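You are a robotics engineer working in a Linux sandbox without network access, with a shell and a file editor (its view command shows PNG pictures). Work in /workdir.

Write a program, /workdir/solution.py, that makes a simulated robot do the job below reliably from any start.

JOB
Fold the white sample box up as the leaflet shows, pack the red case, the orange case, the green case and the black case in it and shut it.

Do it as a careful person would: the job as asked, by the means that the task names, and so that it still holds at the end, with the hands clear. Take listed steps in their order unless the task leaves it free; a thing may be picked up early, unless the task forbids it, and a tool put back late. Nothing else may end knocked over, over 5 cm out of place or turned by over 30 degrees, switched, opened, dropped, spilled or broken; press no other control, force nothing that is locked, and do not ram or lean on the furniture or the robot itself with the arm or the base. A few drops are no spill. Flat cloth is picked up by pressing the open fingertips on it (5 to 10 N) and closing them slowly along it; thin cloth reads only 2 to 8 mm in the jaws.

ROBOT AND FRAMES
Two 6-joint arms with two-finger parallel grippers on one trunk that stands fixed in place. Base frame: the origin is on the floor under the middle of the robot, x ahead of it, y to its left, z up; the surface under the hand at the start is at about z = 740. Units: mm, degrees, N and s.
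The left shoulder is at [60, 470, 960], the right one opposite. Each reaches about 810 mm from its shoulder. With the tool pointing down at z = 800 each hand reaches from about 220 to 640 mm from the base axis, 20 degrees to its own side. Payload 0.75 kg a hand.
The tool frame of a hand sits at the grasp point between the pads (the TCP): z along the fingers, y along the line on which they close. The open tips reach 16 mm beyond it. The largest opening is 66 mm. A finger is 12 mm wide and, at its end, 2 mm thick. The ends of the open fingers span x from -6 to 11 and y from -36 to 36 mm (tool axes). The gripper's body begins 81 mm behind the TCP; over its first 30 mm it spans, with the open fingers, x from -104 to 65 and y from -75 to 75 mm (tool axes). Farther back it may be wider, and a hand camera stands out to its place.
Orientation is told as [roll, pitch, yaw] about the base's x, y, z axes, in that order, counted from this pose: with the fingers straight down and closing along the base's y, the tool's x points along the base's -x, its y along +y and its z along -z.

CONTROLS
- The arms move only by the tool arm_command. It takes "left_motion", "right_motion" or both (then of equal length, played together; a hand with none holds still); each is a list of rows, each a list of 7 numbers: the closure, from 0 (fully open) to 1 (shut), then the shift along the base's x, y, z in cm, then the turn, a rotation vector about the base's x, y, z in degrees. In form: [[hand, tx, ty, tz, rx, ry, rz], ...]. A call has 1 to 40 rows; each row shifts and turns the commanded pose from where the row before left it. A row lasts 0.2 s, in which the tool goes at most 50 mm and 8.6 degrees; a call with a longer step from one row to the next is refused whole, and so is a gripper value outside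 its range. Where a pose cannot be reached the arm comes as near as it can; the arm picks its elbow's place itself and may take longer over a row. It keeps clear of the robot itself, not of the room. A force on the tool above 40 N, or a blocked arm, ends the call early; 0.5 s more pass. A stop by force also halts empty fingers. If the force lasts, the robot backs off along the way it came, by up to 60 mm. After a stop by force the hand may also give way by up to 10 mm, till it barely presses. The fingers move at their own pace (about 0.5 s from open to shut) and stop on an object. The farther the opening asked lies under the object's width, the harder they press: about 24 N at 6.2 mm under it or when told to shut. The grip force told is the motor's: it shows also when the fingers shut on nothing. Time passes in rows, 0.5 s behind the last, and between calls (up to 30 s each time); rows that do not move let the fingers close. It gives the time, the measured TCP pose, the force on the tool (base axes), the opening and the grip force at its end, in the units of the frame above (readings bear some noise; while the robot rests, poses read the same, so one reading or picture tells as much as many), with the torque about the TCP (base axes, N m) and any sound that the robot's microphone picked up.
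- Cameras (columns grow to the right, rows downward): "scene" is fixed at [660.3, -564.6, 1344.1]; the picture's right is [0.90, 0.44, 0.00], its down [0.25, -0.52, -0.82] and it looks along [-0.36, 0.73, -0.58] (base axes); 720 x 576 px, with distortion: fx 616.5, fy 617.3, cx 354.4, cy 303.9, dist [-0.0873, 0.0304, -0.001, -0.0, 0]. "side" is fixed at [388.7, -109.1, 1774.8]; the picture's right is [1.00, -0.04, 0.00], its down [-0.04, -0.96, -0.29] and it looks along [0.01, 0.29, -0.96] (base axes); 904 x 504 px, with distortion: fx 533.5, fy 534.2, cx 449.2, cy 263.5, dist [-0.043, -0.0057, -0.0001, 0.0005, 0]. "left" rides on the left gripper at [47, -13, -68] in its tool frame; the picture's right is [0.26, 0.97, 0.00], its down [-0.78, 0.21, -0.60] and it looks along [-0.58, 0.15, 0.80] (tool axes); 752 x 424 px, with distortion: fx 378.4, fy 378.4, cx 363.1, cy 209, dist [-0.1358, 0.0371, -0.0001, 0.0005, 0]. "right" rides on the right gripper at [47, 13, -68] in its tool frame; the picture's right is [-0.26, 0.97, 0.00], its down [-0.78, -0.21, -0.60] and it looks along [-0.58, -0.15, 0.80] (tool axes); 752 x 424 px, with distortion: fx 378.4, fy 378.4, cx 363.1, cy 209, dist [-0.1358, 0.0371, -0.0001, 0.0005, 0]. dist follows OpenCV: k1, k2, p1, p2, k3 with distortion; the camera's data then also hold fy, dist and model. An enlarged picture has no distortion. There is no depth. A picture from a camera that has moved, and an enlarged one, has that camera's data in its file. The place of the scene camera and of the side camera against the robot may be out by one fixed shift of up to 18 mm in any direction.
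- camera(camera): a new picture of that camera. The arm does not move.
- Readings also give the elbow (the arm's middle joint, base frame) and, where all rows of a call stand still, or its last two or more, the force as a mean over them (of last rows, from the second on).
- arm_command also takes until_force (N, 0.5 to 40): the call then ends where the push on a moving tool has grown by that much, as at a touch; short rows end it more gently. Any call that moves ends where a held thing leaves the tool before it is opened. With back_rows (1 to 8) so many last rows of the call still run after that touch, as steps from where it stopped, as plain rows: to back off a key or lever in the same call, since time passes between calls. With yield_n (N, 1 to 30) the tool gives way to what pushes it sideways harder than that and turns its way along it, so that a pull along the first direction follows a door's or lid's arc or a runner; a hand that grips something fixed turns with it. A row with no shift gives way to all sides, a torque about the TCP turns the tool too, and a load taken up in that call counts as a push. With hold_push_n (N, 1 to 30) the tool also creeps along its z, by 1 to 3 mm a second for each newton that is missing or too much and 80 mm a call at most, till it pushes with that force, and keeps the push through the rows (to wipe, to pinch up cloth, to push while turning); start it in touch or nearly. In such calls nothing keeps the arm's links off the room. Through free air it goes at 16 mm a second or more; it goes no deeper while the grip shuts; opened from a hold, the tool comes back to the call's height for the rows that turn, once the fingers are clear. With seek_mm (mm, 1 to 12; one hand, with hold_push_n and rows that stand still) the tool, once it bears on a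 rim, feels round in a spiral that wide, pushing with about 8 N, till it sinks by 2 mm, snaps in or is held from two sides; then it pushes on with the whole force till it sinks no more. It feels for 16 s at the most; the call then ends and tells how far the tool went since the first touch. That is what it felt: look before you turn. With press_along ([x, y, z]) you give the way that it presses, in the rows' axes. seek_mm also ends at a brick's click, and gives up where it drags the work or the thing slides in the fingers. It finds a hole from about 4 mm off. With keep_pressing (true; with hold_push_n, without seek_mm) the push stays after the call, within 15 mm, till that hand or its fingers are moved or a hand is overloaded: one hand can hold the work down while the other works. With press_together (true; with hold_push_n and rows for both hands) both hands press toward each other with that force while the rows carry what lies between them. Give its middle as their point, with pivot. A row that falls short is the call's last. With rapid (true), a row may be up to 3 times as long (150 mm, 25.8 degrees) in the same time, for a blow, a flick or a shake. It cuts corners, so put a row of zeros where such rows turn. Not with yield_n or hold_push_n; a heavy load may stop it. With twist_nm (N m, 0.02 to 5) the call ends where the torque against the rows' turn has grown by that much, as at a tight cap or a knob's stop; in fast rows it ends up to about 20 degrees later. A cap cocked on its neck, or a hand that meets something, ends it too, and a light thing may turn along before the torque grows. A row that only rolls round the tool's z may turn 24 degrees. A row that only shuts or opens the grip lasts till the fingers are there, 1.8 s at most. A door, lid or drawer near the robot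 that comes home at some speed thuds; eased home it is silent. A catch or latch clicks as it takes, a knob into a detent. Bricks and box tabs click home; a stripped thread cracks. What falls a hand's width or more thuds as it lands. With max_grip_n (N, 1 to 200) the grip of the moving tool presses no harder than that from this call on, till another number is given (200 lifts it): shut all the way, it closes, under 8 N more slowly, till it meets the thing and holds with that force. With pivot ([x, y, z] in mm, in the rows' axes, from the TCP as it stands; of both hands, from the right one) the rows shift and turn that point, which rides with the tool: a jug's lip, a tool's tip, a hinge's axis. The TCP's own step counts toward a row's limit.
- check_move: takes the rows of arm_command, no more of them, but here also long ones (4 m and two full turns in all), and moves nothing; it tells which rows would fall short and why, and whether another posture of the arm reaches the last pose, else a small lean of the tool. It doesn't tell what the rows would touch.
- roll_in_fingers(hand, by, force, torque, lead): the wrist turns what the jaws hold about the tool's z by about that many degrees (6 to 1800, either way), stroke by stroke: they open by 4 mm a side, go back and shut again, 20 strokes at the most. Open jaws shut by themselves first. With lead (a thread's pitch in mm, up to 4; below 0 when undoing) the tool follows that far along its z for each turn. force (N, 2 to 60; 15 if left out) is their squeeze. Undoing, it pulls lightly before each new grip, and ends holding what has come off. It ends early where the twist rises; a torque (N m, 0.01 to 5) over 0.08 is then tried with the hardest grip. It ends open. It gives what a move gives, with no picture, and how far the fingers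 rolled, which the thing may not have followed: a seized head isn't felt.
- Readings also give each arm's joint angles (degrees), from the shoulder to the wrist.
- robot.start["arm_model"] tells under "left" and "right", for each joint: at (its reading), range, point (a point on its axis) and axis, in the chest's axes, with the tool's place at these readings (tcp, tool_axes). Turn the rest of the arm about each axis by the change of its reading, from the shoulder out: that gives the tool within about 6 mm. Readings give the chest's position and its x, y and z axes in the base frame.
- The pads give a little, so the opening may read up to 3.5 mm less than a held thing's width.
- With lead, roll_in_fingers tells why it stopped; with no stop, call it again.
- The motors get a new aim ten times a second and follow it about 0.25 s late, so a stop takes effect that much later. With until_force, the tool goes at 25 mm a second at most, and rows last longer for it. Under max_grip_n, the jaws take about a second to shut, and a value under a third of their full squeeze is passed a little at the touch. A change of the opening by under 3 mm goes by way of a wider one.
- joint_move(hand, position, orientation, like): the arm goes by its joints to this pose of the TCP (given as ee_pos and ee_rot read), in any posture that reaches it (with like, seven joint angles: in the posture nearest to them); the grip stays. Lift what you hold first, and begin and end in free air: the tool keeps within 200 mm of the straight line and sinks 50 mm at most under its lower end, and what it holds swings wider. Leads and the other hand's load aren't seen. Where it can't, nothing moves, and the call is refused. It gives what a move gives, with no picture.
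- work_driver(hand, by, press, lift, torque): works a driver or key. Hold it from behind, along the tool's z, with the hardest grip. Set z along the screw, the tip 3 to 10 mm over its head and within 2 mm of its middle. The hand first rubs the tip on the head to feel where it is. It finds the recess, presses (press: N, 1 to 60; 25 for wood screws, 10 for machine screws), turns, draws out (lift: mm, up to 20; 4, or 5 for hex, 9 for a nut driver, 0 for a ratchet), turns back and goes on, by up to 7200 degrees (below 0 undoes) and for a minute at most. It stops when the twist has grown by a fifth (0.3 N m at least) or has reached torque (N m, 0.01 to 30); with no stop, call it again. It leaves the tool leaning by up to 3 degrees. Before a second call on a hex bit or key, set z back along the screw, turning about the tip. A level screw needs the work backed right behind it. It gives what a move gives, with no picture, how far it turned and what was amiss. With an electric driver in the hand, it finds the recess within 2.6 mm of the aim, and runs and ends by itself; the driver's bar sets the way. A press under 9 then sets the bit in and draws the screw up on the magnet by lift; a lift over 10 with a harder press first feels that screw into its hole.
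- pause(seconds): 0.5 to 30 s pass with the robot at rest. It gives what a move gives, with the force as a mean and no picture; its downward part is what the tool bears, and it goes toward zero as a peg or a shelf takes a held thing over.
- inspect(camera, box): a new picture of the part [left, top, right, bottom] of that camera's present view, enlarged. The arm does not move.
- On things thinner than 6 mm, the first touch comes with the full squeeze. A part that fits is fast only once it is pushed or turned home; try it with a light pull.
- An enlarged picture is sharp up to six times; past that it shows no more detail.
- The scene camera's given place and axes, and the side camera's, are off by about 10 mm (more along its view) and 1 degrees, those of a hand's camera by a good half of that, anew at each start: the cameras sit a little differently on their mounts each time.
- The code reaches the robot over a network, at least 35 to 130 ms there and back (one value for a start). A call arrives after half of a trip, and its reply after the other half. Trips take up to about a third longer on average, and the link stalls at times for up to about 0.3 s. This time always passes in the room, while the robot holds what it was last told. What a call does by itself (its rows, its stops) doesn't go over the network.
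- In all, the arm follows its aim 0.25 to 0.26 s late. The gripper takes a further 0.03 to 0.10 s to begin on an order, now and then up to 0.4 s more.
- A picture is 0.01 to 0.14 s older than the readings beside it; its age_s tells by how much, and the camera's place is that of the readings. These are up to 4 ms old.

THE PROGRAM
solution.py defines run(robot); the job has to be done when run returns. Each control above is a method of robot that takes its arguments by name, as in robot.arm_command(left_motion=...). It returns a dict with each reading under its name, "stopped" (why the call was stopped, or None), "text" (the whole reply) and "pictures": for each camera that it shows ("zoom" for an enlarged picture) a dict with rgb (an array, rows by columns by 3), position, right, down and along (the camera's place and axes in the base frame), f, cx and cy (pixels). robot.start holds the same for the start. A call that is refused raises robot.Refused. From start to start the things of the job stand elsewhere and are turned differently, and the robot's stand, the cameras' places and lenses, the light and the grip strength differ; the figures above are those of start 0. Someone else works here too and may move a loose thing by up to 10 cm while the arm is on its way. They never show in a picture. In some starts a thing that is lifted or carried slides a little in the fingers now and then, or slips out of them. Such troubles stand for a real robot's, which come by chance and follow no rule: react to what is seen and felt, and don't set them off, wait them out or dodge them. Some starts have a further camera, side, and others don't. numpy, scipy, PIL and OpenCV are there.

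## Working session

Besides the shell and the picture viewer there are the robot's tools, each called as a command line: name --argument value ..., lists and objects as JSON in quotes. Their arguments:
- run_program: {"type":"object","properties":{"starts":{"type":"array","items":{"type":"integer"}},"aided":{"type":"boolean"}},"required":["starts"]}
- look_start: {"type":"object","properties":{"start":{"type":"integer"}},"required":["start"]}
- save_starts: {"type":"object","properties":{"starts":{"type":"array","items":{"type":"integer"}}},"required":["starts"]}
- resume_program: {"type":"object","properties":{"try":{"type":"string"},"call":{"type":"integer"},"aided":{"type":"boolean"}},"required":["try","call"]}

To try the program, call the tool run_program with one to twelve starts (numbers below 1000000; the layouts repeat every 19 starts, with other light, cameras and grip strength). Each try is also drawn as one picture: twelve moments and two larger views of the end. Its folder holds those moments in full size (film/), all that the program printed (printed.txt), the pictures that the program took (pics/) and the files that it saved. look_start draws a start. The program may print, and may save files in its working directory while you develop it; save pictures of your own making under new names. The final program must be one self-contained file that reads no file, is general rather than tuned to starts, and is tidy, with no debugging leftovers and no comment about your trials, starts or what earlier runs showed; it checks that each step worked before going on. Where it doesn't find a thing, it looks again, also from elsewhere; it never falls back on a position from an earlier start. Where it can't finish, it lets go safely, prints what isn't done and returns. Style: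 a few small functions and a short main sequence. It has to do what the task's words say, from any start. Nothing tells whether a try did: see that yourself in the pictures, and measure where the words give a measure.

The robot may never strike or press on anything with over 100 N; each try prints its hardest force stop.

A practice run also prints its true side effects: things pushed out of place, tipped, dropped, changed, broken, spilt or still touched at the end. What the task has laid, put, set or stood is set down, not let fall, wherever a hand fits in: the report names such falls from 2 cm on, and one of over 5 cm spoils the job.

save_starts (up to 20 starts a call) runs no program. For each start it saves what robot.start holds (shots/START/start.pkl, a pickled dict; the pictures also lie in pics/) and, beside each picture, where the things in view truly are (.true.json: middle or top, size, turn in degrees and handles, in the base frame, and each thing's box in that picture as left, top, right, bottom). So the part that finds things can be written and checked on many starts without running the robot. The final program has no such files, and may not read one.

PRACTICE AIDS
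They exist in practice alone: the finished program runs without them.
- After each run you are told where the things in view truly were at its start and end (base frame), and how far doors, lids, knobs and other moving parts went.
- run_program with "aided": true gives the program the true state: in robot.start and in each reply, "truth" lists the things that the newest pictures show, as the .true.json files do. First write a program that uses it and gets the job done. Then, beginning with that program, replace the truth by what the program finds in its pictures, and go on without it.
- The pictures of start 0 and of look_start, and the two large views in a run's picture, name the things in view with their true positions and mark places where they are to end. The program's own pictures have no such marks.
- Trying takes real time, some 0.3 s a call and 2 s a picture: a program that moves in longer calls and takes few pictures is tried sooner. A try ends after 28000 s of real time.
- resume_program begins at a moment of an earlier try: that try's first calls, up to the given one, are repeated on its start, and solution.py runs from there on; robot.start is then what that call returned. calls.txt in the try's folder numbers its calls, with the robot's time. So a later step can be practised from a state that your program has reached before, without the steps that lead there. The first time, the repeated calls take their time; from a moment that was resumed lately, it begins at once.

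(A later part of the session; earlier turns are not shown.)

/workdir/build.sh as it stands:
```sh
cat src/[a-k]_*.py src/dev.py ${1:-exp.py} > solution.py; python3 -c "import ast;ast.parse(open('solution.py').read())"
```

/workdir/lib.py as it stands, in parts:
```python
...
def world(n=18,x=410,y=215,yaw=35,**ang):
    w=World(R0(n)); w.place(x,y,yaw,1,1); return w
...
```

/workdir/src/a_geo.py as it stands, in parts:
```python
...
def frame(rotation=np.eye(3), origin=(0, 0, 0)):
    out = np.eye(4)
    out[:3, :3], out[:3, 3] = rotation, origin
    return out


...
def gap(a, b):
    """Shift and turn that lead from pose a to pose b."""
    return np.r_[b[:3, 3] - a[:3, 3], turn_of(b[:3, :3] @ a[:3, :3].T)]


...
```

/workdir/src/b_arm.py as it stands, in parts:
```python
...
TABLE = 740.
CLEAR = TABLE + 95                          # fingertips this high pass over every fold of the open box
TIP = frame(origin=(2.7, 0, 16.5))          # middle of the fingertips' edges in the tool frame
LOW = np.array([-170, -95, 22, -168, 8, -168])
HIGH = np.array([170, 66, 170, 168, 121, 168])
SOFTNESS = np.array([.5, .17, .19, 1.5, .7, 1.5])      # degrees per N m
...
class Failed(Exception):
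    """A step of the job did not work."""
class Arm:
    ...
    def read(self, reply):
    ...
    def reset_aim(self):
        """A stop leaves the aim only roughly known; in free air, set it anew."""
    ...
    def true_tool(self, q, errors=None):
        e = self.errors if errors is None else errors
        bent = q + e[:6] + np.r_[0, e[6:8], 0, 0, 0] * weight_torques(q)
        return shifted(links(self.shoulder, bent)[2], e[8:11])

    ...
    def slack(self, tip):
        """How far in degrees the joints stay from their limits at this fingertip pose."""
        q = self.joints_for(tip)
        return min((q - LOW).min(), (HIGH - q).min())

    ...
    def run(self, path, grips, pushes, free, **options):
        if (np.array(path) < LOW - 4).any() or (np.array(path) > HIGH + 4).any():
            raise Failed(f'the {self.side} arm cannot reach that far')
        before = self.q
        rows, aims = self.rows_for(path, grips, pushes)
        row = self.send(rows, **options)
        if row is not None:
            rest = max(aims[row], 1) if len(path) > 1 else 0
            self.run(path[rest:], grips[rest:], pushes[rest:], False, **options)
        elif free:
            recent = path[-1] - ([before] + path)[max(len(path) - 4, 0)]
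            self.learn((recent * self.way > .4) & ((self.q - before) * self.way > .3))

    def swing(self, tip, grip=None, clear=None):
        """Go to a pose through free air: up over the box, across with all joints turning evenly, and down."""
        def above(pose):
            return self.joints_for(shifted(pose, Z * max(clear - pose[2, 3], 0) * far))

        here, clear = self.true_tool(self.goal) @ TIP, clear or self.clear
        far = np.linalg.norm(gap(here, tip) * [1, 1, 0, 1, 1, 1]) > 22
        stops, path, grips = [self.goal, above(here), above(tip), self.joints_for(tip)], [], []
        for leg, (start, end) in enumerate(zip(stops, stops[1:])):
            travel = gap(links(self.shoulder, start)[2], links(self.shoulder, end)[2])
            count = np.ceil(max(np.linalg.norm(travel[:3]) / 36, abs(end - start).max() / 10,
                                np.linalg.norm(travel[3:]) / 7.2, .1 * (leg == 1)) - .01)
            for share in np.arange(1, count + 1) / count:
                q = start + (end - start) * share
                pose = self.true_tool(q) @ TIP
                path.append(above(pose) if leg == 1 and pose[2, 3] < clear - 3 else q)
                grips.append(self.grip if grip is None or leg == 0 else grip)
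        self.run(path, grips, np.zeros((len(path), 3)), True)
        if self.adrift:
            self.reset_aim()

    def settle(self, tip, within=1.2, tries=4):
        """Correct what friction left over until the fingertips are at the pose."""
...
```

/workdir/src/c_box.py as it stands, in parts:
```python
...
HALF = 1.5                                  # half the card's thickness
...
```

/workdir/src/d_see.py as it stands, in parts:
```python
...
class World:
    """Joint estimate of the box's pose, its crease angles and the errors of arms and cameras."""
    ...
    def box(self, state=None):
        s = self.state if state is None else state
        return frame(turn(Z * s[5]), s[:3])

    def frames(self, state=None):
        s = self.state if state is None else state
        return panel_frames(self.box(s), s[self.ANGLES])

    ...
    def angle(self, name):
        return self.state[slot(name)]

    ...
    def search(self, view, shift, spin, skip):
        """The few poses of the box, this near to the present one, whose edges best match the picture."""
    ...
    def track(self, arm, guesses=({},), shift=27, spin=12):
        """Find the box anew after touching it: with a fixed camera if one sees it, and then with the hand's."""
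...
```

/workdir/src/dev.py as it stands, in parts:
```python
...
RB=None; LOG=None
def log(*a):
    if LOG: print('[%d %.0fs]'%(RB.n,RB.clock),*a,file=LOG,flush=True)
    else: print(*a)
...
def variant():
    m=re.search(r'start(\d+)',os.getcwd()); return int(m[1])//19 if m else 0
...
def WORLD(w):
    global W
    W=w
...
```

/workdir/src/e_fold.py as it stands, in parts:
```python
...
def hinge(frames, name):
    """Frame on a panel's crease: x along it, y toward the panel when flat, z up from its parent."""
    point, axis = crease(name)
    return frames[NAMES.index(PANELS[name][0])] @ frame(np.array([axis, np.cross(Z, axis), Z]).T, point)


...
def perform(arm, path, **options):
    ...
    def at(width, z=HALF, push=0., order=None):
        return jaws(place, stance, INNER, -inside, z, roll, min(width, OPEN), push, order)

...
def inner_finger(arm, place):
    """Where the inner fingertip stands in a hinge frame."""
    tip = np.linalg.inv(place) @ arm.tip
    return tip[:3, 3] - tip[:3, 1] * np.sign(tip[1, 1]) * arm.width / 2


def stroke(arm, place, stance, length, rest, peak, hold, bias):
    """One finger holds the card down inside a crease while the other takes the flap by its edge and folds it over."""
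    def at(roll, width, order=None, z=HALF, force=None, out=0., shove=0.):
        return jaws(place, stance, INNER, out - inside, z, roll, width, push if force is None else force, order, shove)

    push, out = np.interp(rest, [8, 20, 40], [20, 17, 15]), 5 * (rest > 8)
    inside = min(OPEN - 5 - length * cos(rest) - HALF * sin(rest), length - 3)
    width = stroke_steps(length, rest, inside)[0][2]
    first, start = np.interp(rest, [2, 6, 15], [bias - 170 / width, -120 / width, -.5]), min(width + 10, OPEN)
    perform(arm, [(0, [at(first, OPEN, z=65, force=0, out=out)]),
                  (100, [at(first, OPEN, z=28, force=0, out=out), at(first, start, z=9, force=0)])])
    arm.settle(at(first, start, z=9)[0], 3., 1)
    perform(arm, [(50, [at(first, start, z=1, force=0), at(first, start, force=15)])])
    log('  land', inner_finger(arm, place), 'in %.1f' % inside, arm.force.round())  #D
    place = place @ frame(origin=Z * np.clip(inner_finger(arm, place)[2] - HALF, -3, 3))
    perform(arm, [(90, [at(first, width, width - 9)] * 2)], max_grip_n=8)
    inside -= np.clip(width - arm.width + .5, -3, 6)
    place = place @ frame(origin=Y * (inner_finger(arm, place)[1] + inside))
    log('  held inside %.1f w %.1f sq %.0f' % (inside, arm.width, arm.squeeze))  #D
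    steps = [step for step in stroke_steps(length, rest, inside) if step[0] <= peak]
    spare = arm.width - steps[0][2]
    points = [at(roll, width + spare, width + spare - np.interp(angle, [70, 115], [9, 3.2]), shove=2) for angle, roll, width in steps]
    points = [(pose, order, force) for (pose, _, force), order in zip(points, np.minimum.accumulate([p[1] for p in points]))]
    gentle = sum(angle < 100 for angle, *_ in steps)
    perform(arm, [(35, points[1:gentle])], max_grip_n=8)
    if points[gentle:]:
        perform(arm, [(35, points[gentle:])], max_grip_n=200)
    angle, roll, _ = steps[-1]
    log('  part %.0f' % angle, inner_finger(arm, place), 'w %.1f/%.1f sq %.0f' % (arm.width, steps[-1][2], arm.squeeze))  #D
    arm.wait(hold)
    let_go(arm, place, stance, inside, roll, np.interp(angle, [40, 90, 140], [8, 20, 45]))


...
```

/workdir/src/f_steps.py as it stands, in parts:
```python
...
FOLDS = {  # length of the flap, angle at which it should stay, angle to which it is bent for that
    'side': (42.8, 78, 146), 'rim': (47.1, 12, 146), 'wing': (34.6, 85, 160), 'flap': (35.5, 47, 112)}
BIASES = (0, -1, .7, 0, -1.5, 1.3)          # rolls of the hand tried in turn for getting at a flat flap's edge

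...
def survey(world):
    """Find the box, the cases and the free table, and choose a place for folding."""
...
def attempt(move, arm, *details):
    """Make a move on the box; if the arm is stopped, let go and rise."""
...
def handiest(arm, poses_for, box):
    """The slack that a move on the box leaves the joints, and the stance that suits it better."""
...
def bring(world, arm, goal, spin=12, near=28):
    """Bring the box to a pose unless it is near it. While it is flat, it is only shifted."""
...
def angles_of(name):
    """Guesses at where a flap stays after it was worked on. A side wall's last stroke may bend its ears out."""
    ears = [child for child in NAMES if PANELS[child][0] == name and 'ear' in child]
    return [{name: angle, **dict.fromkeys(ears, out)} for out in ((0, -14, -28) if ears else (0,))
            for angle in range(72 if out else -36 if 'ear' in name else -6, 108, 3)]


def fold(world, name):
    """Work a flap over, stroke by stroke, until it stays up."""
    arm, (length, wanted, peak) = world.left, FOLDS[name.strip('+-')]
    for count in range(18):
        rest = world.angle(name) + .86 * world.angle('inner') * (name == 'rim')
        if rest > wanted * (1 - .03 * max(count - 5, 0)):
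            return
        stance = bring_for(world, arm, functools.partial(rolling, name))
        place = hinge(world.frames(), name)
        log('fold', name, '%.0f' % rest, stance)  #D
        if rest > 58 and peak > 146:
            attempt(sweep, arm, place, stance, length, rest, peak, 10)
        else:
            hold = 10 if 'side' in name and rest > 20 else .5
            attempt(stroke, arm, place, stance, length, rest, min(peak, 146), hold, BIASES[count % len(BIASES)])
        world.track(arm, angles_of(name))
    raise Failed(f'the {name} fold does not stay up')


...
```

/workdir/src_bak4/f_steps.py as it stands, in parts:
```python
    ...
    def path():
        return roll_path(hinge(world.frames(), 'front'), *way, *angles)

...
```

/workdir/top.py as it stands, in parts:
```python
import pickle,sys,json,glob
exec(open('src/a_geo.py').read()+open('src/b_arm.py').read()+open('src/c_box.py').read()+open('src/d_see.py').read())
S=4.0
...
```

```bash
cd /workdir; cp -r src src_bak10; python3 - <<'E'
import re
def sub(f,a,b,n=1):
    s=open('src/'+f).read(); assert s.count(a)>=1,(f,a); open('src/'+f,'w').write(s.replace(a,b,n))
sub('b_arm.py','HIGH = np.array([170, 66,','HIGH = np.array([170, 69,')
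sub('b_arm.py','''        if (np.array(path) < LOW - 4).any() or (np.array(path) > HIGH + 4).any():
            raise Failed(f'the {self.side} arm cannot reach that far')
        before = self.q
''','''        end, path, before = self.true_tool(path[-1]) @ TIP, list(np.clip(path, LOW - 4, HIGH + [4, .5, 4, 4, 4, 4])), self.q
        if self.slack(end) < -4 and end[2, 3] < CLEAR - 5:
            raise Failed(f'the {self.side} arm cannot reach that far')
''')
sub('b_arm.py','''        elif free:
            recent''','''        elif free:
            self.adrift |= np.linalg.norm(gap(self.tip, self.true_tool(self.goal) @ TIP)[:3]) > 7.5
            recent''')
sub('b_arm.py','''        if self.adrift:
            self.reset_aim()''','''        if self.adrift:
            log('  adrift', self.side, gap(self.tip, tip))  #D
            self.reset_aim()
            log('  reset', gap(self.tip, tip))  #D''')
sub('e_fold.py','def stroke(arm, place, stance, length, rest, peak, hold, bias):','def stroke(arm, place, stance, length, rest, peak, hold, knack):')
sub('e_fold.py','''    push, out = np.interp(rest, [8, 20, 40], [20, 17, 15]), 5 * (rest > 8)
''','''    push, out = np.interp(rest, [8, 20, 40], [20, 17, 15]), 5 * (rest > 8)
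    bias, shove, squeeze, speed = knack if rest < 8 else (0, 2, 8, 35)
''')
sub('e_fold.py','''    perform(arm, [(90, [at(first, width, width - 9)] * 2)], max_grip_n=8)
''','''    perform(arm, [(90, [at(first, width, width - 9, shove=shove - 2)] * 2)], max_grip_n=squeeze)
    log('  closed', inner_finger(arm, place), arm.force.round())  #D
''')
sub('e_fold.py','[9, 3.2]), shove=2) for angle, roll, width in steps]','[9, 3.2]),\n                 shove=np.interp(angle, [25, 55], [shove, 2])) for angle, roll, width in steps]')
sub('e_fold.py','perform(arm, [(35, points[1:gentle])], max_grip_n=8)','perform(arm, [(speed, points[1:gentle])], max_grip_n=squeeze)')
sub('f_steps.py',"BIASES = (0, -1, .7, 0, -1.5, 1.3)          # rolls of the hand tried in turn for getting at a flat flap's edge",
"KNACKS = [  # tried in turn on a flat flap's edge: roll of the hand, its inward push, its squeeze and its speed\n    (0, 6, 8, 35), (0, 5, 12, 35), (0, 7, 15, 35), (0, 5, 12, 90), (0, 2, 8, 90), (0, 9, 12, 60)]")
sub('f_steps.py',"'flap': (35.5, 47, 112)}","'flap': (35.5, 45, 100)}")
sub('f_steps.py','''    for count in range(18):
        rest = world.angle(name) + .86 * world.angle('inner') * (name == 'rim')
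        if rest > wanted * (1 - .03 * max(count - 5, 0)):
            return
''','''    spare = 4
    for count in range(18):
        rest = world.angle(name) + .86 * world.angle('inner') * (name == 'rim')
        if rest > wanted + 2 * min(spare, 0):
            return
        spare -= rest > 20
''')
sub('f_steps.py','BIASES[count % len(BIASES)]','KNACKS[count % len(KNACKS)]')
sub('f_steps.py',"for out in ((0, -14, -28) if ears else (0,))","for out in ((0, -14, -28, -45) if ears else (0,))")
sub('f_steps.py',"else -36 if 'ear' in name","else -66 if 'ear' in name")
E
cat > exp_k.py <<'E'
def job(robot):
    w=World(robot); WORLD(w); survey(w); arm=w.left
    w.station=frame(w.box()[:3,:3],(436,60,TABLE+HALF)); w.cases={}
    k=variant()*2+int(re.search(r'start(\d+)',os.getcwd())[1])%19
    for name in ('wing-','flap','side-','wing+','side+'):
        L=FOLDS[name.strip('+-')][0]
        for c in range(4):
            k+=1; kn=KNACKS[k%len(KNACKS)]
            bring(w,arm,w.station); stance=handiest(arm,functools.partial(rolling,name),w.box())[1]
            r=w.angle(name); log('fold',name,'%.0f'%r,stance)
            attempt(stroke,arm,hinge(w.frames(),name),stance,L,r,146,.5,kn)
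            w.track(arm,angles_of(name)); log('RES',name,kn,'%.0f'%r,'->','%.0f'%w.angle(name))
            if w.angle(name)>5: break
        if RB.n>190: return
E
sh build.sh exp_k.py; G='ERR|FAIL|END|RES' python3 mock.py 1 | head; (for i in $(seq 40); do sleep 20; top -b -n1 | head -14; done > /tmp/top.log 2>&1 &)
```

```text
[19 18s] ERR     try: job(RB); log('END')          ~~~^^^^   File "solution.py", line 1939, in job     k=variant()*2+int(re.search(r'start(\d+)',os.getcwd())[1])%19                       ~~~~~~~~~~~~~~~~~~~~~~~~~~~~~~~~~~~~^^^ TypeError: 'NoneType' object is not subscriptable 
```

```bash
cd /workdir; sed -i "s/^    k=variant.*/    k=startno()/" exp_k.py; cat >> src/dev.py <<'E'
def startno():
    m=re.search(r'start(\d+)',os.getcwd()); return int(m[1]) if m else 0
E
sh build.sh exp_k.py; G='ERR|FAIL|END|RES' python3 mock.py 1 | head -8
```

```text
[38 46s] RES wing- (0, 5, 12, 35) 0 -> 25
[47 63s] RES flap (0, 7, 15, 35) 0 -> 25
[56 76s] RES side- (0, 5, 12, 90) 0 -> 25
[65 88s] RES wing+ (0, 2, 8, 90) 0 -> 25
[65 88s] FAIL the left arm cannot reach that far
[69 90s] RES side+ (0, 9, 12, 60) 0 -> 25
[69 90s] END
```

run_program --starts '[1,20,39,6,25,44,13,32,51,14,33,52]' --aided true

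```text
start 1: the program ran to its end; ended at 160 s after 104 calls; force stops 1, the hardest at 40 N; side effects: none; picture: runs/072_start1/film.png
truly, at the start (base frame, mm): white sample box middle [389.0, 82.0, 741.0], turned -12.0 degrees; case middle [350.0, -318.0, 748.0], turned -83.0 degrees; white sample box inside top [390.0, 84.0, 743.0], turned -12.0 degrees; case middle [487.0, -347.0, 748.0], turned 65.0 degrees; case middle [564.0, -251.0, 748.0], turned 138.0 degrees; case middle [295.0, -386.0, 748.0], turned 80.0 degrees; white sample box front wall middle [371.0, -6.0, 741.0], turned to -0.0 degrees (shut 90.0, open 0.0); white sample box wall top middle [366.0, -31.0, 741.0], turned to -0.0 degrees (shut 90.0, open 0.0); white sample box inner wall middle [361.0, -55.0, 741.0], turned to 0.0 degrees (shut 90.0, open 0.0); white sample box left front ear middle [265.0, 13.0, 741.0], turned to -0.0 degrees (shut 90.0, open 0.0); white sample box right front ear middle [476.0, -30.0, 741.0], turned to -0.0 degrees (shut 90.0, open 0.0); white sample box left side middle [283.0, 104.0, 741.0], turned to 0.0 degrees (shut 90.0, open 0.0); white sample box right side middle [495.0, 60.0, 741.0], turned to 0.0 degrees (shut 90.0, open 0.0); white sample box back wall middle [408.0, 171.0, 741.0], turned to -0.0 degrees (shut 90.0, open 0.0); white sample box left back ear middle [302.0, 193.0, 741.0], turned to 0.0 degrees (shut 90.0, open 0.0); white sample box right back ear middle [513.0, 149.0, 741.0], turned to 0.0 degrees (shut 90.0, open 0.0)
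truly, at the end (base frame, mm): white sample box middle [425.0, 65.0, 742.0], turned -9.0 degrees; case middle [350.0, -318.0, 748.0], turned -83.0 degrees; white sample box inside top [425.0, 67.0, 743.0], turned -9.0 degrees; case middle [487.0, -347.0, 748.0], turned 65.0 degrees; case middle [564.0, -251.0, 748.0], turned 138.0 degrees; case middle [295.0, -386.0, 748.0], turned 80.0 degrees; white sample box right lid wing middle [548.0, 226.0, 751.0], turned to 35.2 degrees (shut 90.0, open 0.0); white sample box right back ear middle [546.0, 136.0, 742.0], turned to 0.4 degrees (shut 90.0, open 0.0); white sample box lid middle [454.0, 239.0, 742.0], turned to 0.0 degrees (shut 90.0, open 0.0); white sample box lid flap middle [467.0, 316.0, 750.0], turned to 31.2 degrees (shut 90.0, open 0.0); white sample box back wall middle [440.0, 155.0, 742.0], turned to -0.1 degrees (shut 90.0, open 0.0); white sample box right side middle [532.0, 47.0, 742.0], turned to 0.5 degrees (shut 90.0, open 0.0); white sample box left lid wing middle [358.0, 258.0, 745.0], turned to 13.7 degrees (shut 90.0, open 0.0); white sample box left back ear middle [335.0, 171.0, 750.0], turned to 0.3 degrees (shut 90.0, open 0.0); white sample box left side middle [320.0, 83.0, 749.0], turned to 21.5 degrees (shut 90.0, open 0.0); white sample box right front ear middle [516.0, -44.0, 742.0], turned to 0.5 degrees (shut 90.0, open 0.0)
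truly, parts that move: white sample box front wall turns from 90 (shut) to 0 (open) degrees: -0 at the start, -0 to 0.4 on the way, 0.4 at the end; white sample box wall top turns from 90 (shut) to 0 (open) degrees: -0 at the start, -0 to -0 on the way, -0 at the end; white sample box inner wall turns from 90 (shut) to 0 (open) degrees: 0 at the start, 0 to 0 on the way, -0 at the end; white sample box left front ear turns from 90 (shut) to 0 (open) degrees: -0 at the start, -0 to 0.2 on the way, 0.2 at the end; white sample box right front ear turns from 90 (shut) to 0 (open) degrees: -0 at the start, -0 to 0.5 on the way, 0.5 at the end; white sample box left side turns from 90 (shut) to 0 (open) degrees: 0 at the start, 0 to 47.7 on the way, 21.5 at the end; white sample box right side turns from 90 (shut) to 0 (open) degrees: 0 at the start, 0 to 0.5 on the way, 0.5 at the end; white sample box back wall turns from 90 (shut) to 0 (open) degrees: -0 at the start, -0.1 to 0.2 on the way, -0.1 at the end

start 20: the program ran to its end; ended at 138 s after 86 calls; force stops 0; side effects: none; picture: runs/072_start20/film.png
truly, at the start (base frame, mm): white sample box middle [389.0, 82.0, 741.0], turned -12.0 degrees; case middle [350.0, -318.0, 748.0], turned -83.0 degrees; white sample box inside top [390.0, 84.0, 743.0], turned -12.0 degrees; case middle [487.0, -347.0, 748.0], turned 65.0 degrees; case middle [564.0, -251.0, 748.0], turned 138.0 degrees; case middle [295.0, -386.0, 748.0], turned 80.0 degrees; white sample box left front ear middle [265.0, 13.0, 741.0], turned to -0.0 degrees (shut 90.0, open 0.0); white sample box front wall middle [371.0, -6.0, 741.0], turned to -0.0 degrees (shut 90.0, open 0.0); white sample box left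 side middle [283.0, 104.0, 741.0], turned to 0.0 degrees (shut 90.0, open 0.0); white sample box wall top middle [366.0, -31.0, 741.0], turned to -0.0 degrees (shut 90.0, open 0.0); white sample box inner wall middle [361.0, -55.0, 741.0], turned to 0.0 degrees (shut 90.0, open 0.0); white sample box left back ear middle [302.0, 193.0, 741.0], turned to 0.0 degrees (shut 90.0, open 0.0); white sample box back wall middle [408.0, 171.0, 741.0], turned to -0.0 degrees (shut 90.0, open 0.0); white sample box right front ear middle [476.0, -30.0, 741.0], turned to -0.0 degrees (shut 90.0, open 0.0); white sample box right side middle [495.0, 60.0, 741.0], turned to 0.0 degrees (shut 90.0, open 0.0); white sample box right back ear middle [513.0, 149.0, 741.0], turned to 0.0 degrees (shut 90.0, open 0.0)
truly, at the end (base frame, mm): white sample box middle [421.0, 63.0, 742.0], turned -8.0 degrees; case middle [350.0, -318.0, 748.0], turned -83.0 degrees; white sample box inside top [422.0, 65.0, 743.0], turned -8.0 degrees; case middle [487.0, -347.0, 748.0], turned 65.0 degrees; case middle [564.0, -251.0, 748.0], turned 138.0 degrees; case middle [295.0, -386.0, 748.0], turned 80.0 degrees; white sample box right lid wing middle [542.0, 227.0, 750.0], turned to 30.7 degrees (shut 90.0, open 0.0); white sample box right back ear middle [541.0, 137.0, 742.0], turned to 0.3 degrees (shut 90.0, open 0.0); white sample box lid middle [446.0, 238.0, 741.0], turned to 0.0 degrees (shut 90.0, open 0.0); white sample box lid flap middle [458.0, 317.0, 746.0], turned to 16.0 degrees (shut 90.0, open 0.0); white sample box back wall middle [434.0, 153.0, 742.0], turned to -0.0 degrees (shut 90.0, open 0.0); white sample box right side middle [528.0, 48.0, 742.0], turned to 0.4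 degrees (shut 90.0, open 0.0); white sample box left lid wing middle [350.0, 254.0, 746.0], turned to 16.0 degrees (shut 90.0, open 0.0); white sample box left back ear middle [329.0, 167.0, 751.0], turned to 0.3 degrees (shut 90.0, open 0.0); white sample box left side middle [316.0, 78.0, 751.0], turned to 24.7 degrees (shut 90.0, open 0.0); white sample box right front ear middle [515.0, -44.0, 742.0], turned to 0.1 degrees (shut 90.0, open 0.0)
truly, parts that move: white sample box left front ear turns from 90 (shut) to 0 (open) degrees: -0 at the start, -0 to 0.2 on the way, 0.2 at the end; white sample box front wall turns from 90 (shut) to 0 (open) degrees: -0 at the start, -0 to 0.3 on the way, 0.3 at the end; white sample box left side turns from 90 (shut) to 0 (open) degrees: 0 at the start, 0 to 53.9 on the way, 24.7 at the end; white sample box wall top turns from 90 (shut) to 0 (open) degrees: -0 at the start, -0 to -0 on the way, 0 at the end; white sample box inner wall turns from 90 (shut) to 0 (open) degrees: 0 at the start, 0 to 0 on the way, 0 at the end; white sample box left back ear turns from 90 (shut) to 0 (open) degrees: 0 at the start, 0 to 0.5 on the way, 0.3 at the end; white sample box back wall turns from 90 (shut) to 0 (open) degrees: -0 at the start, -0.1 to 0.1 on the way, -0 at the end; white sample box right front ear turns from 90 (shut) to 0 (open) degrees: -0 at the start, -0 to 0.1 on the way, 0.1 at the end

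start 39: the program ran to its end; ended at 161 s after 107 calls; force stops 0; side effects: none; picture: runs/072_start39/film.png
truly, at the start (base frame, mm): white sample box middle [389.0, 82.0, 741.0], turned -12.0 degrees; case middle [350.0, -318.0, 748.0], turned -83.0 degrees; white sample box inside top [390.0, 84.0, 743.0], turned -12.0 degrees; case middle [487.0, -347.0, 748.0], turned 65.0 degrees; case middle [564.0, -251.0, 748.0], turned 138.0 degrees; case middle [295.0, -387.0, 748.0], turned 80.0 degrees; white sample box left front ear middle [265.0, 13.0, 741.0], turned to -0.0 degrees (shut 90.0, open 0.0); white sample box wall top middle [366.0, -31.0, 741.0], turned to -0.0 degrees (shut 90.0, open 0.0); white sample box front wall middle [371.0, -7.0, 741.0], turned to -0.0 degrees (shut 90.0, open 0.0); white sample box inner wall middle [361.0, -55.0, 741.0], turned to 0.0 degrees (shut 90.0, open 0.0); white sample box left side middle [283.0, 104.0, 741.0], turned to 0.0 degrees (shut 90.0, open 0.0); white sample box right front ear middle [476.0, -31.0, 741.0], turned to -0.0 degrees (shut 90.0, open 0.0); white sample box left back ear middle [302.0, 192.0, 741.0], turned to 0.0 degrees (shut 90.0, open 0.0); white sample box back wall middle [408.0, 171.0, 741.0], turned to -0.0 degrees (shut 90.0, open 0.0); white sample box right side middle [495.0, 60.0, 741.0], turned to 0.0 degrees (shut 90.0, open 0.0); white sample box right back ear middle [513.0, 149.0, 741.0], turned to 0.0 degrees (shut 90.0, open 0.0)
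truly, at the end (base frame, mm): white sample box middle [443.0, 62.0, 742.0], turned -9.0 degrees; case middle [350.0, -318.0, 748.0], turned -83.0 degrees; white sample box inside top [443.0, 63.0, 743.0], turned -9.0 degrees; case middle [487.0, -347.0, 748.0], turned 65.0 degrees; case middle [564.0, -251.0, 748.0], turned 138.0 degrees; case middle [295.0, -387.0, 748.0], turned 80.0 degrees; white sample box right lid wing middle [567.0, 223.0, 748.0], turned to 23.0 degrees (shut 90.0, open 0.0); white sample box right back ear middle [564.0, 133.0, 742.0], turned to 0.3 degrees (shut 90.0, open 0.0); white sample box lid middle [471.0, 236.0, 741.0], turned to 0.0 degrees (shut 90.0, open 0.0); white sample box lid flap middle [484.0, 314.0, 748.0], turned to 21.5 degrees (shut 90.0, open 0.0); white sample box back wall middle [458.0, 151.0, 742.0], turned to -0.0 degrees (shut 90.0, open 0.0); white sample box right side middle [550.0, 44.0, 742.0], turned to 0.3 degrees (shut 90.0, open 0.0); white sample box left lid wing middle [375.0, 254.0, 745.0], turned to 13.5 degrees (shut 90.0, open 0.0); white sample box left back ear middle [351.0, 168.0, 742.0], turned to 0.3 degrees (shut 90.0, open 0.0); white sample box left side middle [336.0, 79.0, 742.0], turned to 0.6 degrees (shut 90.0, open 0.0); white sample box right front ear middle [535.0, -47.0, 742.0], turned to 0.2 degrees (shut 90.0, open 0.0)
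truly, parts that move: white sample box left front ear turns from 90 (shut) to 0 (open) degrees: -0 at the start, -0 to 0.2 on the way, 0.2 at the end; white sample box wall top turns from 90 (shut) to 0 (open) degrees: -0 at the start, -0 to -0 on the way, -0 at the end; white sample box front wall turns from 90 (shut) to 0 (open) degrees: -0 at the start, -0 to 0.1 on the way, 0.1 at the end; white sample box inner wall turns from 90 (shut) to 0 (open) degrees: 0 at the start, 0 to 0 on the way, -0 at the end; white sample box left side turns from 90 (shut) to 0 (open) degrees: 0 at the start, 0 to 0.6 on the way, 0.6 at the end; white sample box right front ear turns from 90 (shut) to 0 (open) degrees: -0 at the start, -0 to 0.2 on the way, 0.2 at the end; white sample box left back ear turns from 90 (shut) to 0 (open) degrees: 0 at the start, 0 to 0.4 on the way, 0.3 at the end; white sample box back wall turns from 90 (shut) to 0 (open) degrees: -0 at the start, -0.6 to 0.1 on the way, -0 at the end

start 6: the program ran to its end; ended at 143 s after 99 calls; force stops 0; side effects: none; picture: runs/072_start6/film.png
truly, at the start (base frame, mm): white sample box middle [390.0, 14.0, 741.0], turned -5.0 degrees; case middle [427.0, -227.0, 748.0], turned -140.0 degrees; white sample box inside top [390.0, 16.0, 743.0], turned -5.0 degrees; case middle [335.0, -212.0, 748.0], turned 93.0 degrees; case middle [512.0, -283.0, 748.0], turned 143.0 degrees; case middle [295.0, -300.0, 748.0], turned 108.0 degrees; white sample box left side middle [282.0, 24.0, 741.0], turned to 0.0 degrees (shut 90.0, open 0.0); white sample box back wall middle [398.0, 104.0, 741.0], turned to -0.0 degrees (shut 90.0, open 0.0); white sample box left back ear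 middle [291.0, 113.0, 741.0], turned to 0.0 degrees (shut 90.0, open 0.0); white sample box front wall middle [382.0, -76.0, 741.0], turned to -0.0 degrees (shut 90.0, open 0.0); white sample box left front ear middle [274.0, -69.0, 741.0], turned to -0.0 degrees (shut 90.0, open 0.0); white sample box wall top middle [380.0, -101.0, 741.0], turned to -0.0 degrees (shut 90.0, open 0.0); white sample box right side middle [498.0, 4.0, 741.0], turned to 0.0 degrees (shut 90.0, open 0.0); white sample box inner wall middle [377.0, -126.0, 741.0], turned to 0.0 degrees (shut 90.0, open 0.0); white sample box lid middle [406.0, 189.0, 741.0], turned to 0.0 degrees (shut 90.0, open 0.0); white sample box right back ear middle [506.0, 94.0, 741.0], turned to 0.0 degrees (shut 90.0, open 0.0)
truly, at the end (base frame, mm): white sample box middle [436.0, 48.0, 742.0], turned -3.0 degrees; case middle [427.0, -227.0, 748.0], turned -140.0 degrees; white sample box inside top [437.0, 49.0, 743.0], turned -3.0 degrees; case middle [335.0, -212.0, 748.0], turned 93.0 degrees; case middle [512.0, -283.0, 748.0], turned 143.0 degrees; case middle [295.0, -300.0, 748.0], turned 108.0 degrees; white sample box right lid wing middle [540.0, 222.0, 750.0], turned to 30.9 degrees (shut 90.0, open 0.0); white sample box right back ear middle [548.0, 133.0, 742.0], turned to 0.5 degrees (shut 90.0, open 0.0); white sample box lid middle [444.0, 224.0, 741.0], turned to 0.0 degrees (shut 90.0, open 0.0); white sample box lid flap middle [448.0, 302.0, 751.0], turned to 32.6 degrees (shut 90.0, open 0.0); white sample box back wall middle [440.0, 138.0, 742.0], turned to -0.1 degrees (shut 90.0, open 0.0); white sample box right side middle [545.0, 43.0, 742.0], turned to 0.5 degrees (shut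 90.0, open 0.0); white sample box left lid wing middle [349.0, 231.0, 750.0], turned to 33.9 degrees (shut 90.0, open 0.0); white sample box left back ear middle [333.0, 142.0, 742.0], turned to 0.4 degrees (shut 90.0, open 0.0); box leaflet middle [780.0, 30.0, 873.0], turned -89.0 degrees; white sample box right front ear middle [540.0, -50.0, 742.0], turned to 0.2 degrees (shut 90.0, open 0.0)
truly, parts that move: white sample box left side turns from 90 (shut) to 0 (open) degrees: 0 at the start, 0 to 0.4 on the way, 0.4 at the end; white sample box back wall turns from 90 (shut) to 0 (open) degrees: -0 at the start, -0.7 to 0.1 on the way, -0.1 at the end; white sample box left back ear turns from 90 (shut) to 0 (open) degrees: 0 at the start, 0 to 0.4 on the way, 0.4 at the end; white sample box front wall turns from 90 (shut) to 0 (open) degrees: -0 at the start, -0 to 0.2 on the way, 0 at the end; white sample box left front ear turns from 90 (shut) to 0 (open) degrees: -0 at the start, -0 to 0.2 on the way, 0.2 at the end; white sample box wall top turns from 90 (shut) to 0 (open) degrees: -0 at the start, -0 to -0 on the way, 0 at the end; white sample box right side turns from 90 (shut) to 0 (open) degrees: 0 at the start, 0 to 0.5 on the way, 0.5 at the end; white sample box inner wall turns from 90 (shut) to 0 (open) degrees: 0 at the start, 0 to 0 on the way, 0 at the end

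start 25: the program ran to its end; ended at 149 s after 99 calls; force stops 0; side effects: none; picture: runs/072_start25/film.png
truly, at the start (base frame, mm): white sample box middle [390.0, 14.0, 741.0], turned -5.0 degrees; case middle [427.0, -227.0, 748.0], turned -140.0 degrees; white sample box inside top [390.0, 16.0, 743.0], turned -5.0 degrees; case middle [335.0, -212.0, 748.0], turned 93.0 degrees; case middle [512.0, -283.0, 748.0], turned 143.0 degrees; case middle [295.0, -300.0, 748.0], turned 108.0 degrees; white sample box left side middle [282.0, 24.0, 741.0], turned to 0.0 degrees (shut 90.0, open 0.0); white sample box front wall middle [382.0, -76.0, 741.0], turned to -0.0 degrees (shut 90.0, open 0.0); white sample box back wall middle [398.0, 104.0, 741.0], turned to -0.0 degrees (shut 90.0, open 0.0); white sample box left front ear middle [274.0, -69.0, 741.0], turned to -0.0 degrees (shut 90.0, open 0.0); white sample box wall top middle [380.0, -101.0, 741.0], turned to -0.0 degrees (shut 90.0, open 0.0); white sample box left back ear middle [291.0, 113.0, 741.0], turned to 0.0 degrees (shut 90.0, open 0.0); white sample box inner wall middle [377.0, -126.0, 741.0], turned to 0.0 degrees (shut 90.0, open 0.0); white sample box right side middle [498.0, 4.0, 741.0], turned to 0.0 degrees (shut 90.0, open 0.0); white sample box right front ear middle [489.0, -88.0, 741.0], turned to -0.0 degrees (shut 90.0, open 0.0); white sample box right back ear middle [506.0, 94.0, 741.0], turned to 0.0 degrees (shut 90.0, open 0.0)
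truly, at the end (base frame, mm): white sample box middle [445.0, 58.0, 742.0], turned -3.0 degrees; case middle [427.0, -227.0, 748.0], turned -140.0 degrees; white sample box inside top [445.0, 59.0, 743.0], turned -3.0 degrees; case middle [335.0, -212.0, 748.0], turned 93.0 degrees; case middle [512.0, -283.0, 748.0], turned 143.0 degrees; case middle [295.0, -300.0, 748.0], turned 108.0 degrees; white sample box right lid wing middle [552.0, 231.0, 746.0], turned to 17.1 degrees (shut 90.0, open 0.0); white sample box right back ear middle [558.0, 142.0, 742.0], turned to 0.4 degrees (shut 90.0, open 0.0); white sample box lid middle [455.0, 234.0, 741.0], turned to 0.0 degrees (shut 90.0, open 0.0); white sample box lid flap middle [459.0, 312.0, 751.0], turned to 32.6 degrees (shut 90.0, open 0.0); white sample box back wall middle [450.0, 148.0, 742.0], turned to -0.0 degrees (shut 90.0, open 0.0); white sample box right side middle [553.0, 52.0, 742.0], turned to 0.4 degrees (shut 90.0, open 0.0); white sample box left lid wing middle [357.0, 242.0, 744.0], turned to 8.8 degrees (shut 90.0, open 0.0); white sample box left back ear middle [342.0, 154.0, 742.0], turned to 0.3 degrees (shut 90.0, open 0.0); box leaflet middle [780.0, 30.0, 873.0], turned -89.0 degrees; white sample box right front ear middle [548.0, -41.0, 742.0], turned to 0.0 degrees (shut 90.0, open 0.0)
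truly, parts that move: white sample box left side turns from 90 (shut) to 0 (open) degrees: 0 at the start, 0 to 0.4 on the way, 0.4 at the end; white sample box front wall turns from 90 (shut) to 0 (open) degrees: -0 at the start, -0 to 0.1 on the way, -0 at the end; white sample box back wall turns from 90 (shut) to 0 (open) degrees: -0 at the start, -0.2 to 0.1 on the way, -0 at the end; white sample box left front ear turns from 90 (shut) to 0 (open) degrees: -0 at the start, -0 to -0 on the way, 0 at the end; white sample box wall top turns from 90 (shut) to 0 (open) degrees: -0 at the start, -0 to -0 on the way, -0 at the end; white sample box left back ear turns from 90 (shut) to 0 (open) degrees: 0 at the start, 0 to 0.4 on the way, 0.3 at the end; white sample box inner wall turns from 90 (shut) to 0 (open) degrees: 0 at the start, 0 to 0 on the way, -0 at the end; white sample box right side turns from 90 (shut) to 0 (open) degrees: 0 at the start, 0 to 0.4 on the way, 0.4 at the end

start 44: the program ran to its end; ended at 167 s after 119 calls; force stops 1, the hardest at 40 N; side effects: none; picture: runs/072_start44/film.png
truly, at the start (base frame, mm): white sample box middle [390.0, 14.0, 741.0], turned -5.0 degrees; case middle [427.0, -227.0, 748.0], turned -140.0 degrees; white sample box inside top [390.0, 16.0, 743.0], turned -5.0 degrees; case middle [335.0, -212.0, 748.0], turned 93.0 degrees; case middle [512.0, -283.0, 748.0], turned 143.0 degrees; case middle [295.0, -300.0, 748.0], turned 108.0 degrees; white sample box left side middle [282.0, 24.0, 741.0], turned to 0.0 degrees (shut 90.0, open 0.0); white sample box back wall middle [398.0, 104.0, 741.0], turned to -0.0 degrees (shut 90.0, open 0.0); white sample box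 left back ear middle [291.0, 113.0, 741.0], turned to 0.0 degrees (shut 90.0, open 0.0); white sample box front wall middle [382.0, -76.0, 741.0], turned to -0.0 degrees (shut 90.0, open 0.0); white sample box left front ear middle [274.0, -69.0, 741.0], turned to -0.0 degrees (shut 90.0, open 0.0); white sample box wall top middle [380.0, -101.0, 741.0], turned to -0.0 degrees (shut 90.0, open 0.0); white sample box inner wall middle [377.0, -126.0, 741.0], turned to 0.0 degrees (shut 90.0, open 0.0); white sample box right side middle [498.0, 4.0, 741.0], turned to 0.0 degrees (shut 90.0, open 0.0); white sample box right back ear middle [506.0, 94.0, 741.0], turned to 0.0 degrees (shut 90.0, open 0.0); white sample box lid middle [406.0, 189.0, 741.0], turned to 0.0 degrees (shut 90.0, open 0.0)
truly, at the end (base frame, mm): white sample box middle [432.0, 52.0, 742.0], turned -4.0 degrees; case middle [427.0, -227.0, 748.0], turned -140.0 degrees; white sample box inside top [432.0, 54.0, 743.0], turned -4.0 degrees; case middle [335.0, -212.0, 748.0], turned 93.0 degrees; case middle [512.0, -283.0, 748.0], turned 143.0 degrees; case middle [295.0, -300.0, 748.0], turned 108.0 degrees; white sample box right lid wing middle [542.0, 224.0, 748.0], turned to 24.1 degrees (shut 90.0, open 0.0); white sample box lid middle [445.0, 228.0, 742.0], turned to 0.0 degrees (shut 90.0, open 0.0); white sample box right back ear middle [546.0, 134.0, 742.0], turned to 0.3 degrees (shut 90.0, open 0.0); white sample box lid flap middle [451.0, 308.0, 747.0], turned to 18.8 degrees (shut 90.0, open 0.0); white sample box back wall middle [439.0, 143.0, 742.0], turned to -0.0 degrees (shut 90.0, open 0.0); white sample box left lid wing middle [350.0, 238.0, 750.0], turned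 to 33.1 degrees (shut 90.0, open 0.0); white sample box right side middle [540.0, 44.0, 742.0], turned to 0.4 degrees (shut 90.0, open 0.0); white sample box left back ear middle [332.0, 150.0, 748.0], turned to 0.5 degrees (shut 90.0, open 0.0); white sample box left side middle [325.0, 60.0, 748.0], turned to 18.1 degrees (shut 90.0, open 0.0); white sample box right front ear middle [533.0, -48.0, 742.0], turned to 0.3 degrees (shut 90.0, open 0.0)
truly, parts that move: white sample box left side turns from 90 (shut) to 0 (open) degrees: 0 at the start, 0 to 18.1 on the way, 18.1 at the end; white sample box back wall turns from 90 (shut) to 0 (open) degrees: -0 at the start, -0.6 to 0.2 on the way, -0 at the end; white sample box left back ear turns from 90 (shut) to 0 (open) degrees: 0 at the start, 0 to 0.5 on the way, 0.5 at the end; white sample box front wall turns from 90 (shut) to 0 (open) degrees: -0 at the start, -0 to 0.3 on the way, 0.3 at the end; white sample box left front ear turns from 90 (shut) to 0 (open) degrees: -0 at the start, -0 to 0.3 on the way, 0.3 at the end; white sample box wall top turns from 90 (shut) to 0 (open) degrees: -0 at the start, -0 to -0 on the way, -0 at the end; white sample box inner wall turns from 90 (shut) to 0 (open) degrees: 0 at the start, 0 to 0 on the way, -0 at the end; white sample box right side turns from 90 (shut) to 0 (open) degrees: 0 at the start, 0 to 0.5 on the way, 0.4 at the end

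start 13: the program ran to its end; ended at 133 s after 81 calls; force stops 1, the hardest at 40 N; side effects: none; picture: runs/072_start13/film.png
truly, at the start (base frame, mm): white sample box middle [433.0, 68.0, 741.0], turned -3.0 degrees; case middle [297.0, -229.0, 748.0], turned 19.0 degrees; white sample box inside top [433.0, 69.0, 743.0], turned -3.0 degrees; case middle [434.0, -370.0, 748.0], turned 130.0 degrees; case middle [514.0, -237.0, 748.0], turned 159.0 degrees; case middle [422.0, -259.0, 748.0], turned -27.0 degrees; white sample box left side middle [325.0, 73.0, 741.0], turned to 0.0 degrees (shut 90.0, open 0.0); white sample box left front ear middle [321.0, -20.0, 741.0], turned to -0.0 degrees (shut 90.0, open 0.0); white sample box left back ear middle [330.0, 163.0, 741.0], turned to 0.0 degrees (shut 90.0, open 0.0); white sample box front wall middle [429.0, -23.0, 741.0], turned to -0.0 degrees (shut 90.0, open 0.0); white sample box wall top middle [428.0, -48.0, 741.0], turned to -0.0 degrees (shut 90.0, open 0.0); white sample box inner wall middle [426.0, -72.0, 741.0], turned to 0.0 degrees (shut 90.0, open 0.0); white sample box back wall middle [438.0, 158.0, 741.0], turned to -0.0 degrees (shut 90.0, open 0.0); white sample box left lid wing middle [344.0, 251.0, 741.0], turned to 0.0 degrees (shut 90.0, open 0.0); white sample box lid middle [442.0, 244.0, 741.0], turned to -0.0 degrees (shut 90.0, open 0.0); white sample box right side middle [541.0, 63.0, 741.0], turned to 0.0 degrees (shut 90.0, open 0.0)
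truly, at the end (base frame, mm): white sample box middle [443.0, 77.0, 742.0], turned -3.0 degrees; case middle [297.0, -229.0, 748.0], turned 19.0 degrees; white sample box inside top [443.0, 78.0, 743.0], turned -3.0 degrees; case middle [434.0, -370.0, 748.0], turned 130.0 degrees; case middle [514.0, -237.0, 748.0], turned 159.0 degrees; case middle [422.0, -259.0, 748.0], turned -27.0 degrees; white sample box right lid wing middle [549.0, 251.0, 745.0], turned to 11.5 degrees (shut 90.0, open 0.0); white sample box lid middle [451.0, 253.0, 742.0], turned to 0.0 degrees (shut 90.0, open 0.0); white sample box lid flap middle [455.0, 332.0, 749.0], turned to 27.1 degrees (shut 90.0, open 0.0); white sample box right back ear middle [555.0, 162.0, 742.0], turned to 0.3 degrees (shut 90.0, open 0.0); white sample box back wall middle [447.0, 167.0, 742.0], turned to -0.0 degrees (shut 90.0, open 0.0); white sample box left lid wing middle [353.0, 260.0, 744.0], turned to 8.2 degrees (shut 90.0, open 0.0); white sample box right side middle [551.0, 72.0, 742.0], turned to 0.2 degrees (shut 90.0, open 0.0); white sample box left back ear middle [341.0, 171.0, 749.0], turned to 0.3 degrees (shut 90.0, open 0.0); box leaflet middle [752.0, 99.0, 873.0], turned -101.0 degrees; white sample box left side middle [337.0, 81.0, 749.0], turned to 21.3 degrees (shut 90.0, open 0.0)
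truly, parts that move: white sample box left side turns from 90 (shut) to 0 (open) degrees: 0 at the start, 0 to 21.4 on the way, 21.3 at the end; white sample box left front ear turns from 90 (shut) to 0 (open) degrees: -0 at the start, -0 to -0 on the way, 0 at the end; white sample box left back ear turns from 90 (shut) to 0 (open) degrees: 0 at the start, 0 to 0.3 on the way, 0.3 at the end; white sample box front wall turns from 90 (shut) to 0 (open) degrees: -0 at the start, -0 to 0.7 on the way, 0.6 at the end; white sample box wall top turns from 90 (shut) to 0 (open) degrees: -0 at the start, -0 to -0 on the way, -0 at the end; white sample box inner wall turns from 90 (shut) to 0 (open) degrees: 0 at the start, 0 to 0 on the way, -0 at the end; white sample box back wall turns from 90 (shut) to 0 (open) degrees: -0 at the start, -0.1 to 0.1 on the way, -0 at the end; white sample box left lid wing turns from 90 (shut) to 0 (open) degrees: 0 at the start, 0 to 8.2 on the way, 8.2 at the end

start 32: the program ran to its end; ended at 152 s after 111 calls; force stops 0; side effects: none; picture: runs/072_start32/film.png
truly, at the start (base frame, mm): white sample box middle [433.0, 68.0, 741.0], turned -3.0 degrees; case middle [297.0, -229.0, 748.0], turned 19.0 degrees; white sample box inside top [433.0, 70.0, 743.0], turned -3.0 degrees; case middle [434.0, -369.0, 748.0], turned 130.0 degrees; case middle [514.0, -236.0, 748.0], turned 159.0 degrees; case middle [422.0, -259.0, 748.0], turned -27.0 degrees; white sample box left side middle [325.0, 73.0, 741.0], turned to 0.0 degrees (shut 90.0, open 0.0); white sample box left front ear middle [321.0, -20.0, 741.0], turned to -0.0 degrees (shut 90.0, open 0.0); white sample box left back ear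 middle [330.0, 163.0, 741.0], turned to 0.0 degrees (shut 90.0, open 0.0); white sample box front wall middle [429.0, -23.0, 741.0], turned to -0.0 degrees (shut 90.0, open 0.0); white sample box wall top middle [428.0, -48.0, 741.0], turned to -0.0 degrees (shut 90.0, open 0.0); white sample box back wall middle [438.0, 159.0, 741.0], turned to -0.0 degrees (shut 90.0, open 0.0); white sample box inner wall middle [427.0, -72.0, 741.0], turned to 0.0 degrees (shut 90.0, open 0.0); white sample box right side middle [541.0, 63.0, 741.0], turned to 0.0 degrees (shut 90.0, open 0.0); white sample box left lid wing middle [344.0, 251.0, 741.0], turned to 0.0 degrees (shut 90.0, open 0.0); white sample box right front ear middle [537.0, -30.0, 741.0], turned to -0.0 degrees (shut 90.0, open 0.0)
truly, at the end (base frame, mm): white sample box middle [424.0, 56.0, 742.0], turned -1.0 degrees; case middle [297.0, -229.0, 748.0], turned 19.0 degrees; white sample box inside top [424.0, 58.0, 743.0], turned -1.0 degrees; case middle [434.0, -369.0, 748.0], turned 130.0 degrees; case middle [514.0, -236.0, 748.0], turned 159.0 degrees; case middle [422.0, -259.0, 748.0], turned -27.0 degrees; white sample box right lid wing middle [525.0, 233.0, 747.0], turned to 21.4 degrees (shut 90.0, open 0.0); white sample box right back ear middle [534.0, 143.0, 742.0], turned to 0.1 degrees (shut 90.0, open 0.0); white sample box lid middle [428.0, 232.0, 741.0], turned to 0.0 degrees (shut 90.0, open 0.0); white sample box lid flap middle [430.0, 311.0, 750.0], turned to 28.0 degrees (shut 90.0, open 0.0); white sample box back wall middle [426.0, 147.0, 742.0], turned to -0.0 degrees (shut 90.0, open 0.0); white sample box right side middle [532.0, 53.0, 742.0], turned to 0.2 degrees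 (shut 90.0, open 0.0); white sample box left lid wing middle [331.0, 237.0, 746.0], turned to 16.8 degrees (shut 90.0, open 0.0); white sample box left back ear middle [318.0, 148.0, 742.0], turned to 0.2 degrees (shut 90.0, open 0.0); box leaflet middle [751.0, 99.0, 873.0], turned -101.0 degrees; white sample box left side middle [316.0, 58.0, 742.0], turned to 0.2 degrees (shut 90.0, open 0.0)
truly, parts that move: white sample box left side turns from 90 (shut) to 0 (open) degrees: 0 at the start, 0 to 0.2 on the way, 0.2 at the end; white sample box left front ear turns from 90 (shut) to 0 (open) degrees: -0 at the start, -0 to -0 on the way, 0 at the end; white sample box left back ear turns from 90 (shut) to 0 (open) degrees: 0 at the start, 0 to 0.2 on the way, 0.2 at the end; white sample box front wall turns from 90 (shut) to 0 (open) degrees: -0 at the start, -0 to 0.2 on the way, 0.2 at the end; white sample box wall top turns from 90 (shut) to 0 (open) degrees: -0 at the start, -0 to -0 on the way, 0 at the end; white sample box back wall turns from 90 (shut) to 0 (open) degrees: -0 at the start, -0.1 to 0.1 on the way, -0 at the end; white sample box inner wall turns from 90 (shut) to 0 (open) degrees: 0 at the start, 0 to 0 on the way, 0 at the end; white sample box right side turns from 90 (shut) to 0 (open) degrees: 0 at the start, 0 to 0.2 on the way, 0.2 at the end

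start 51: the program ran to its end; ended at 150 s after 88 calls; force stops 0; side effects: none; picture: runs/072_start51/film.png
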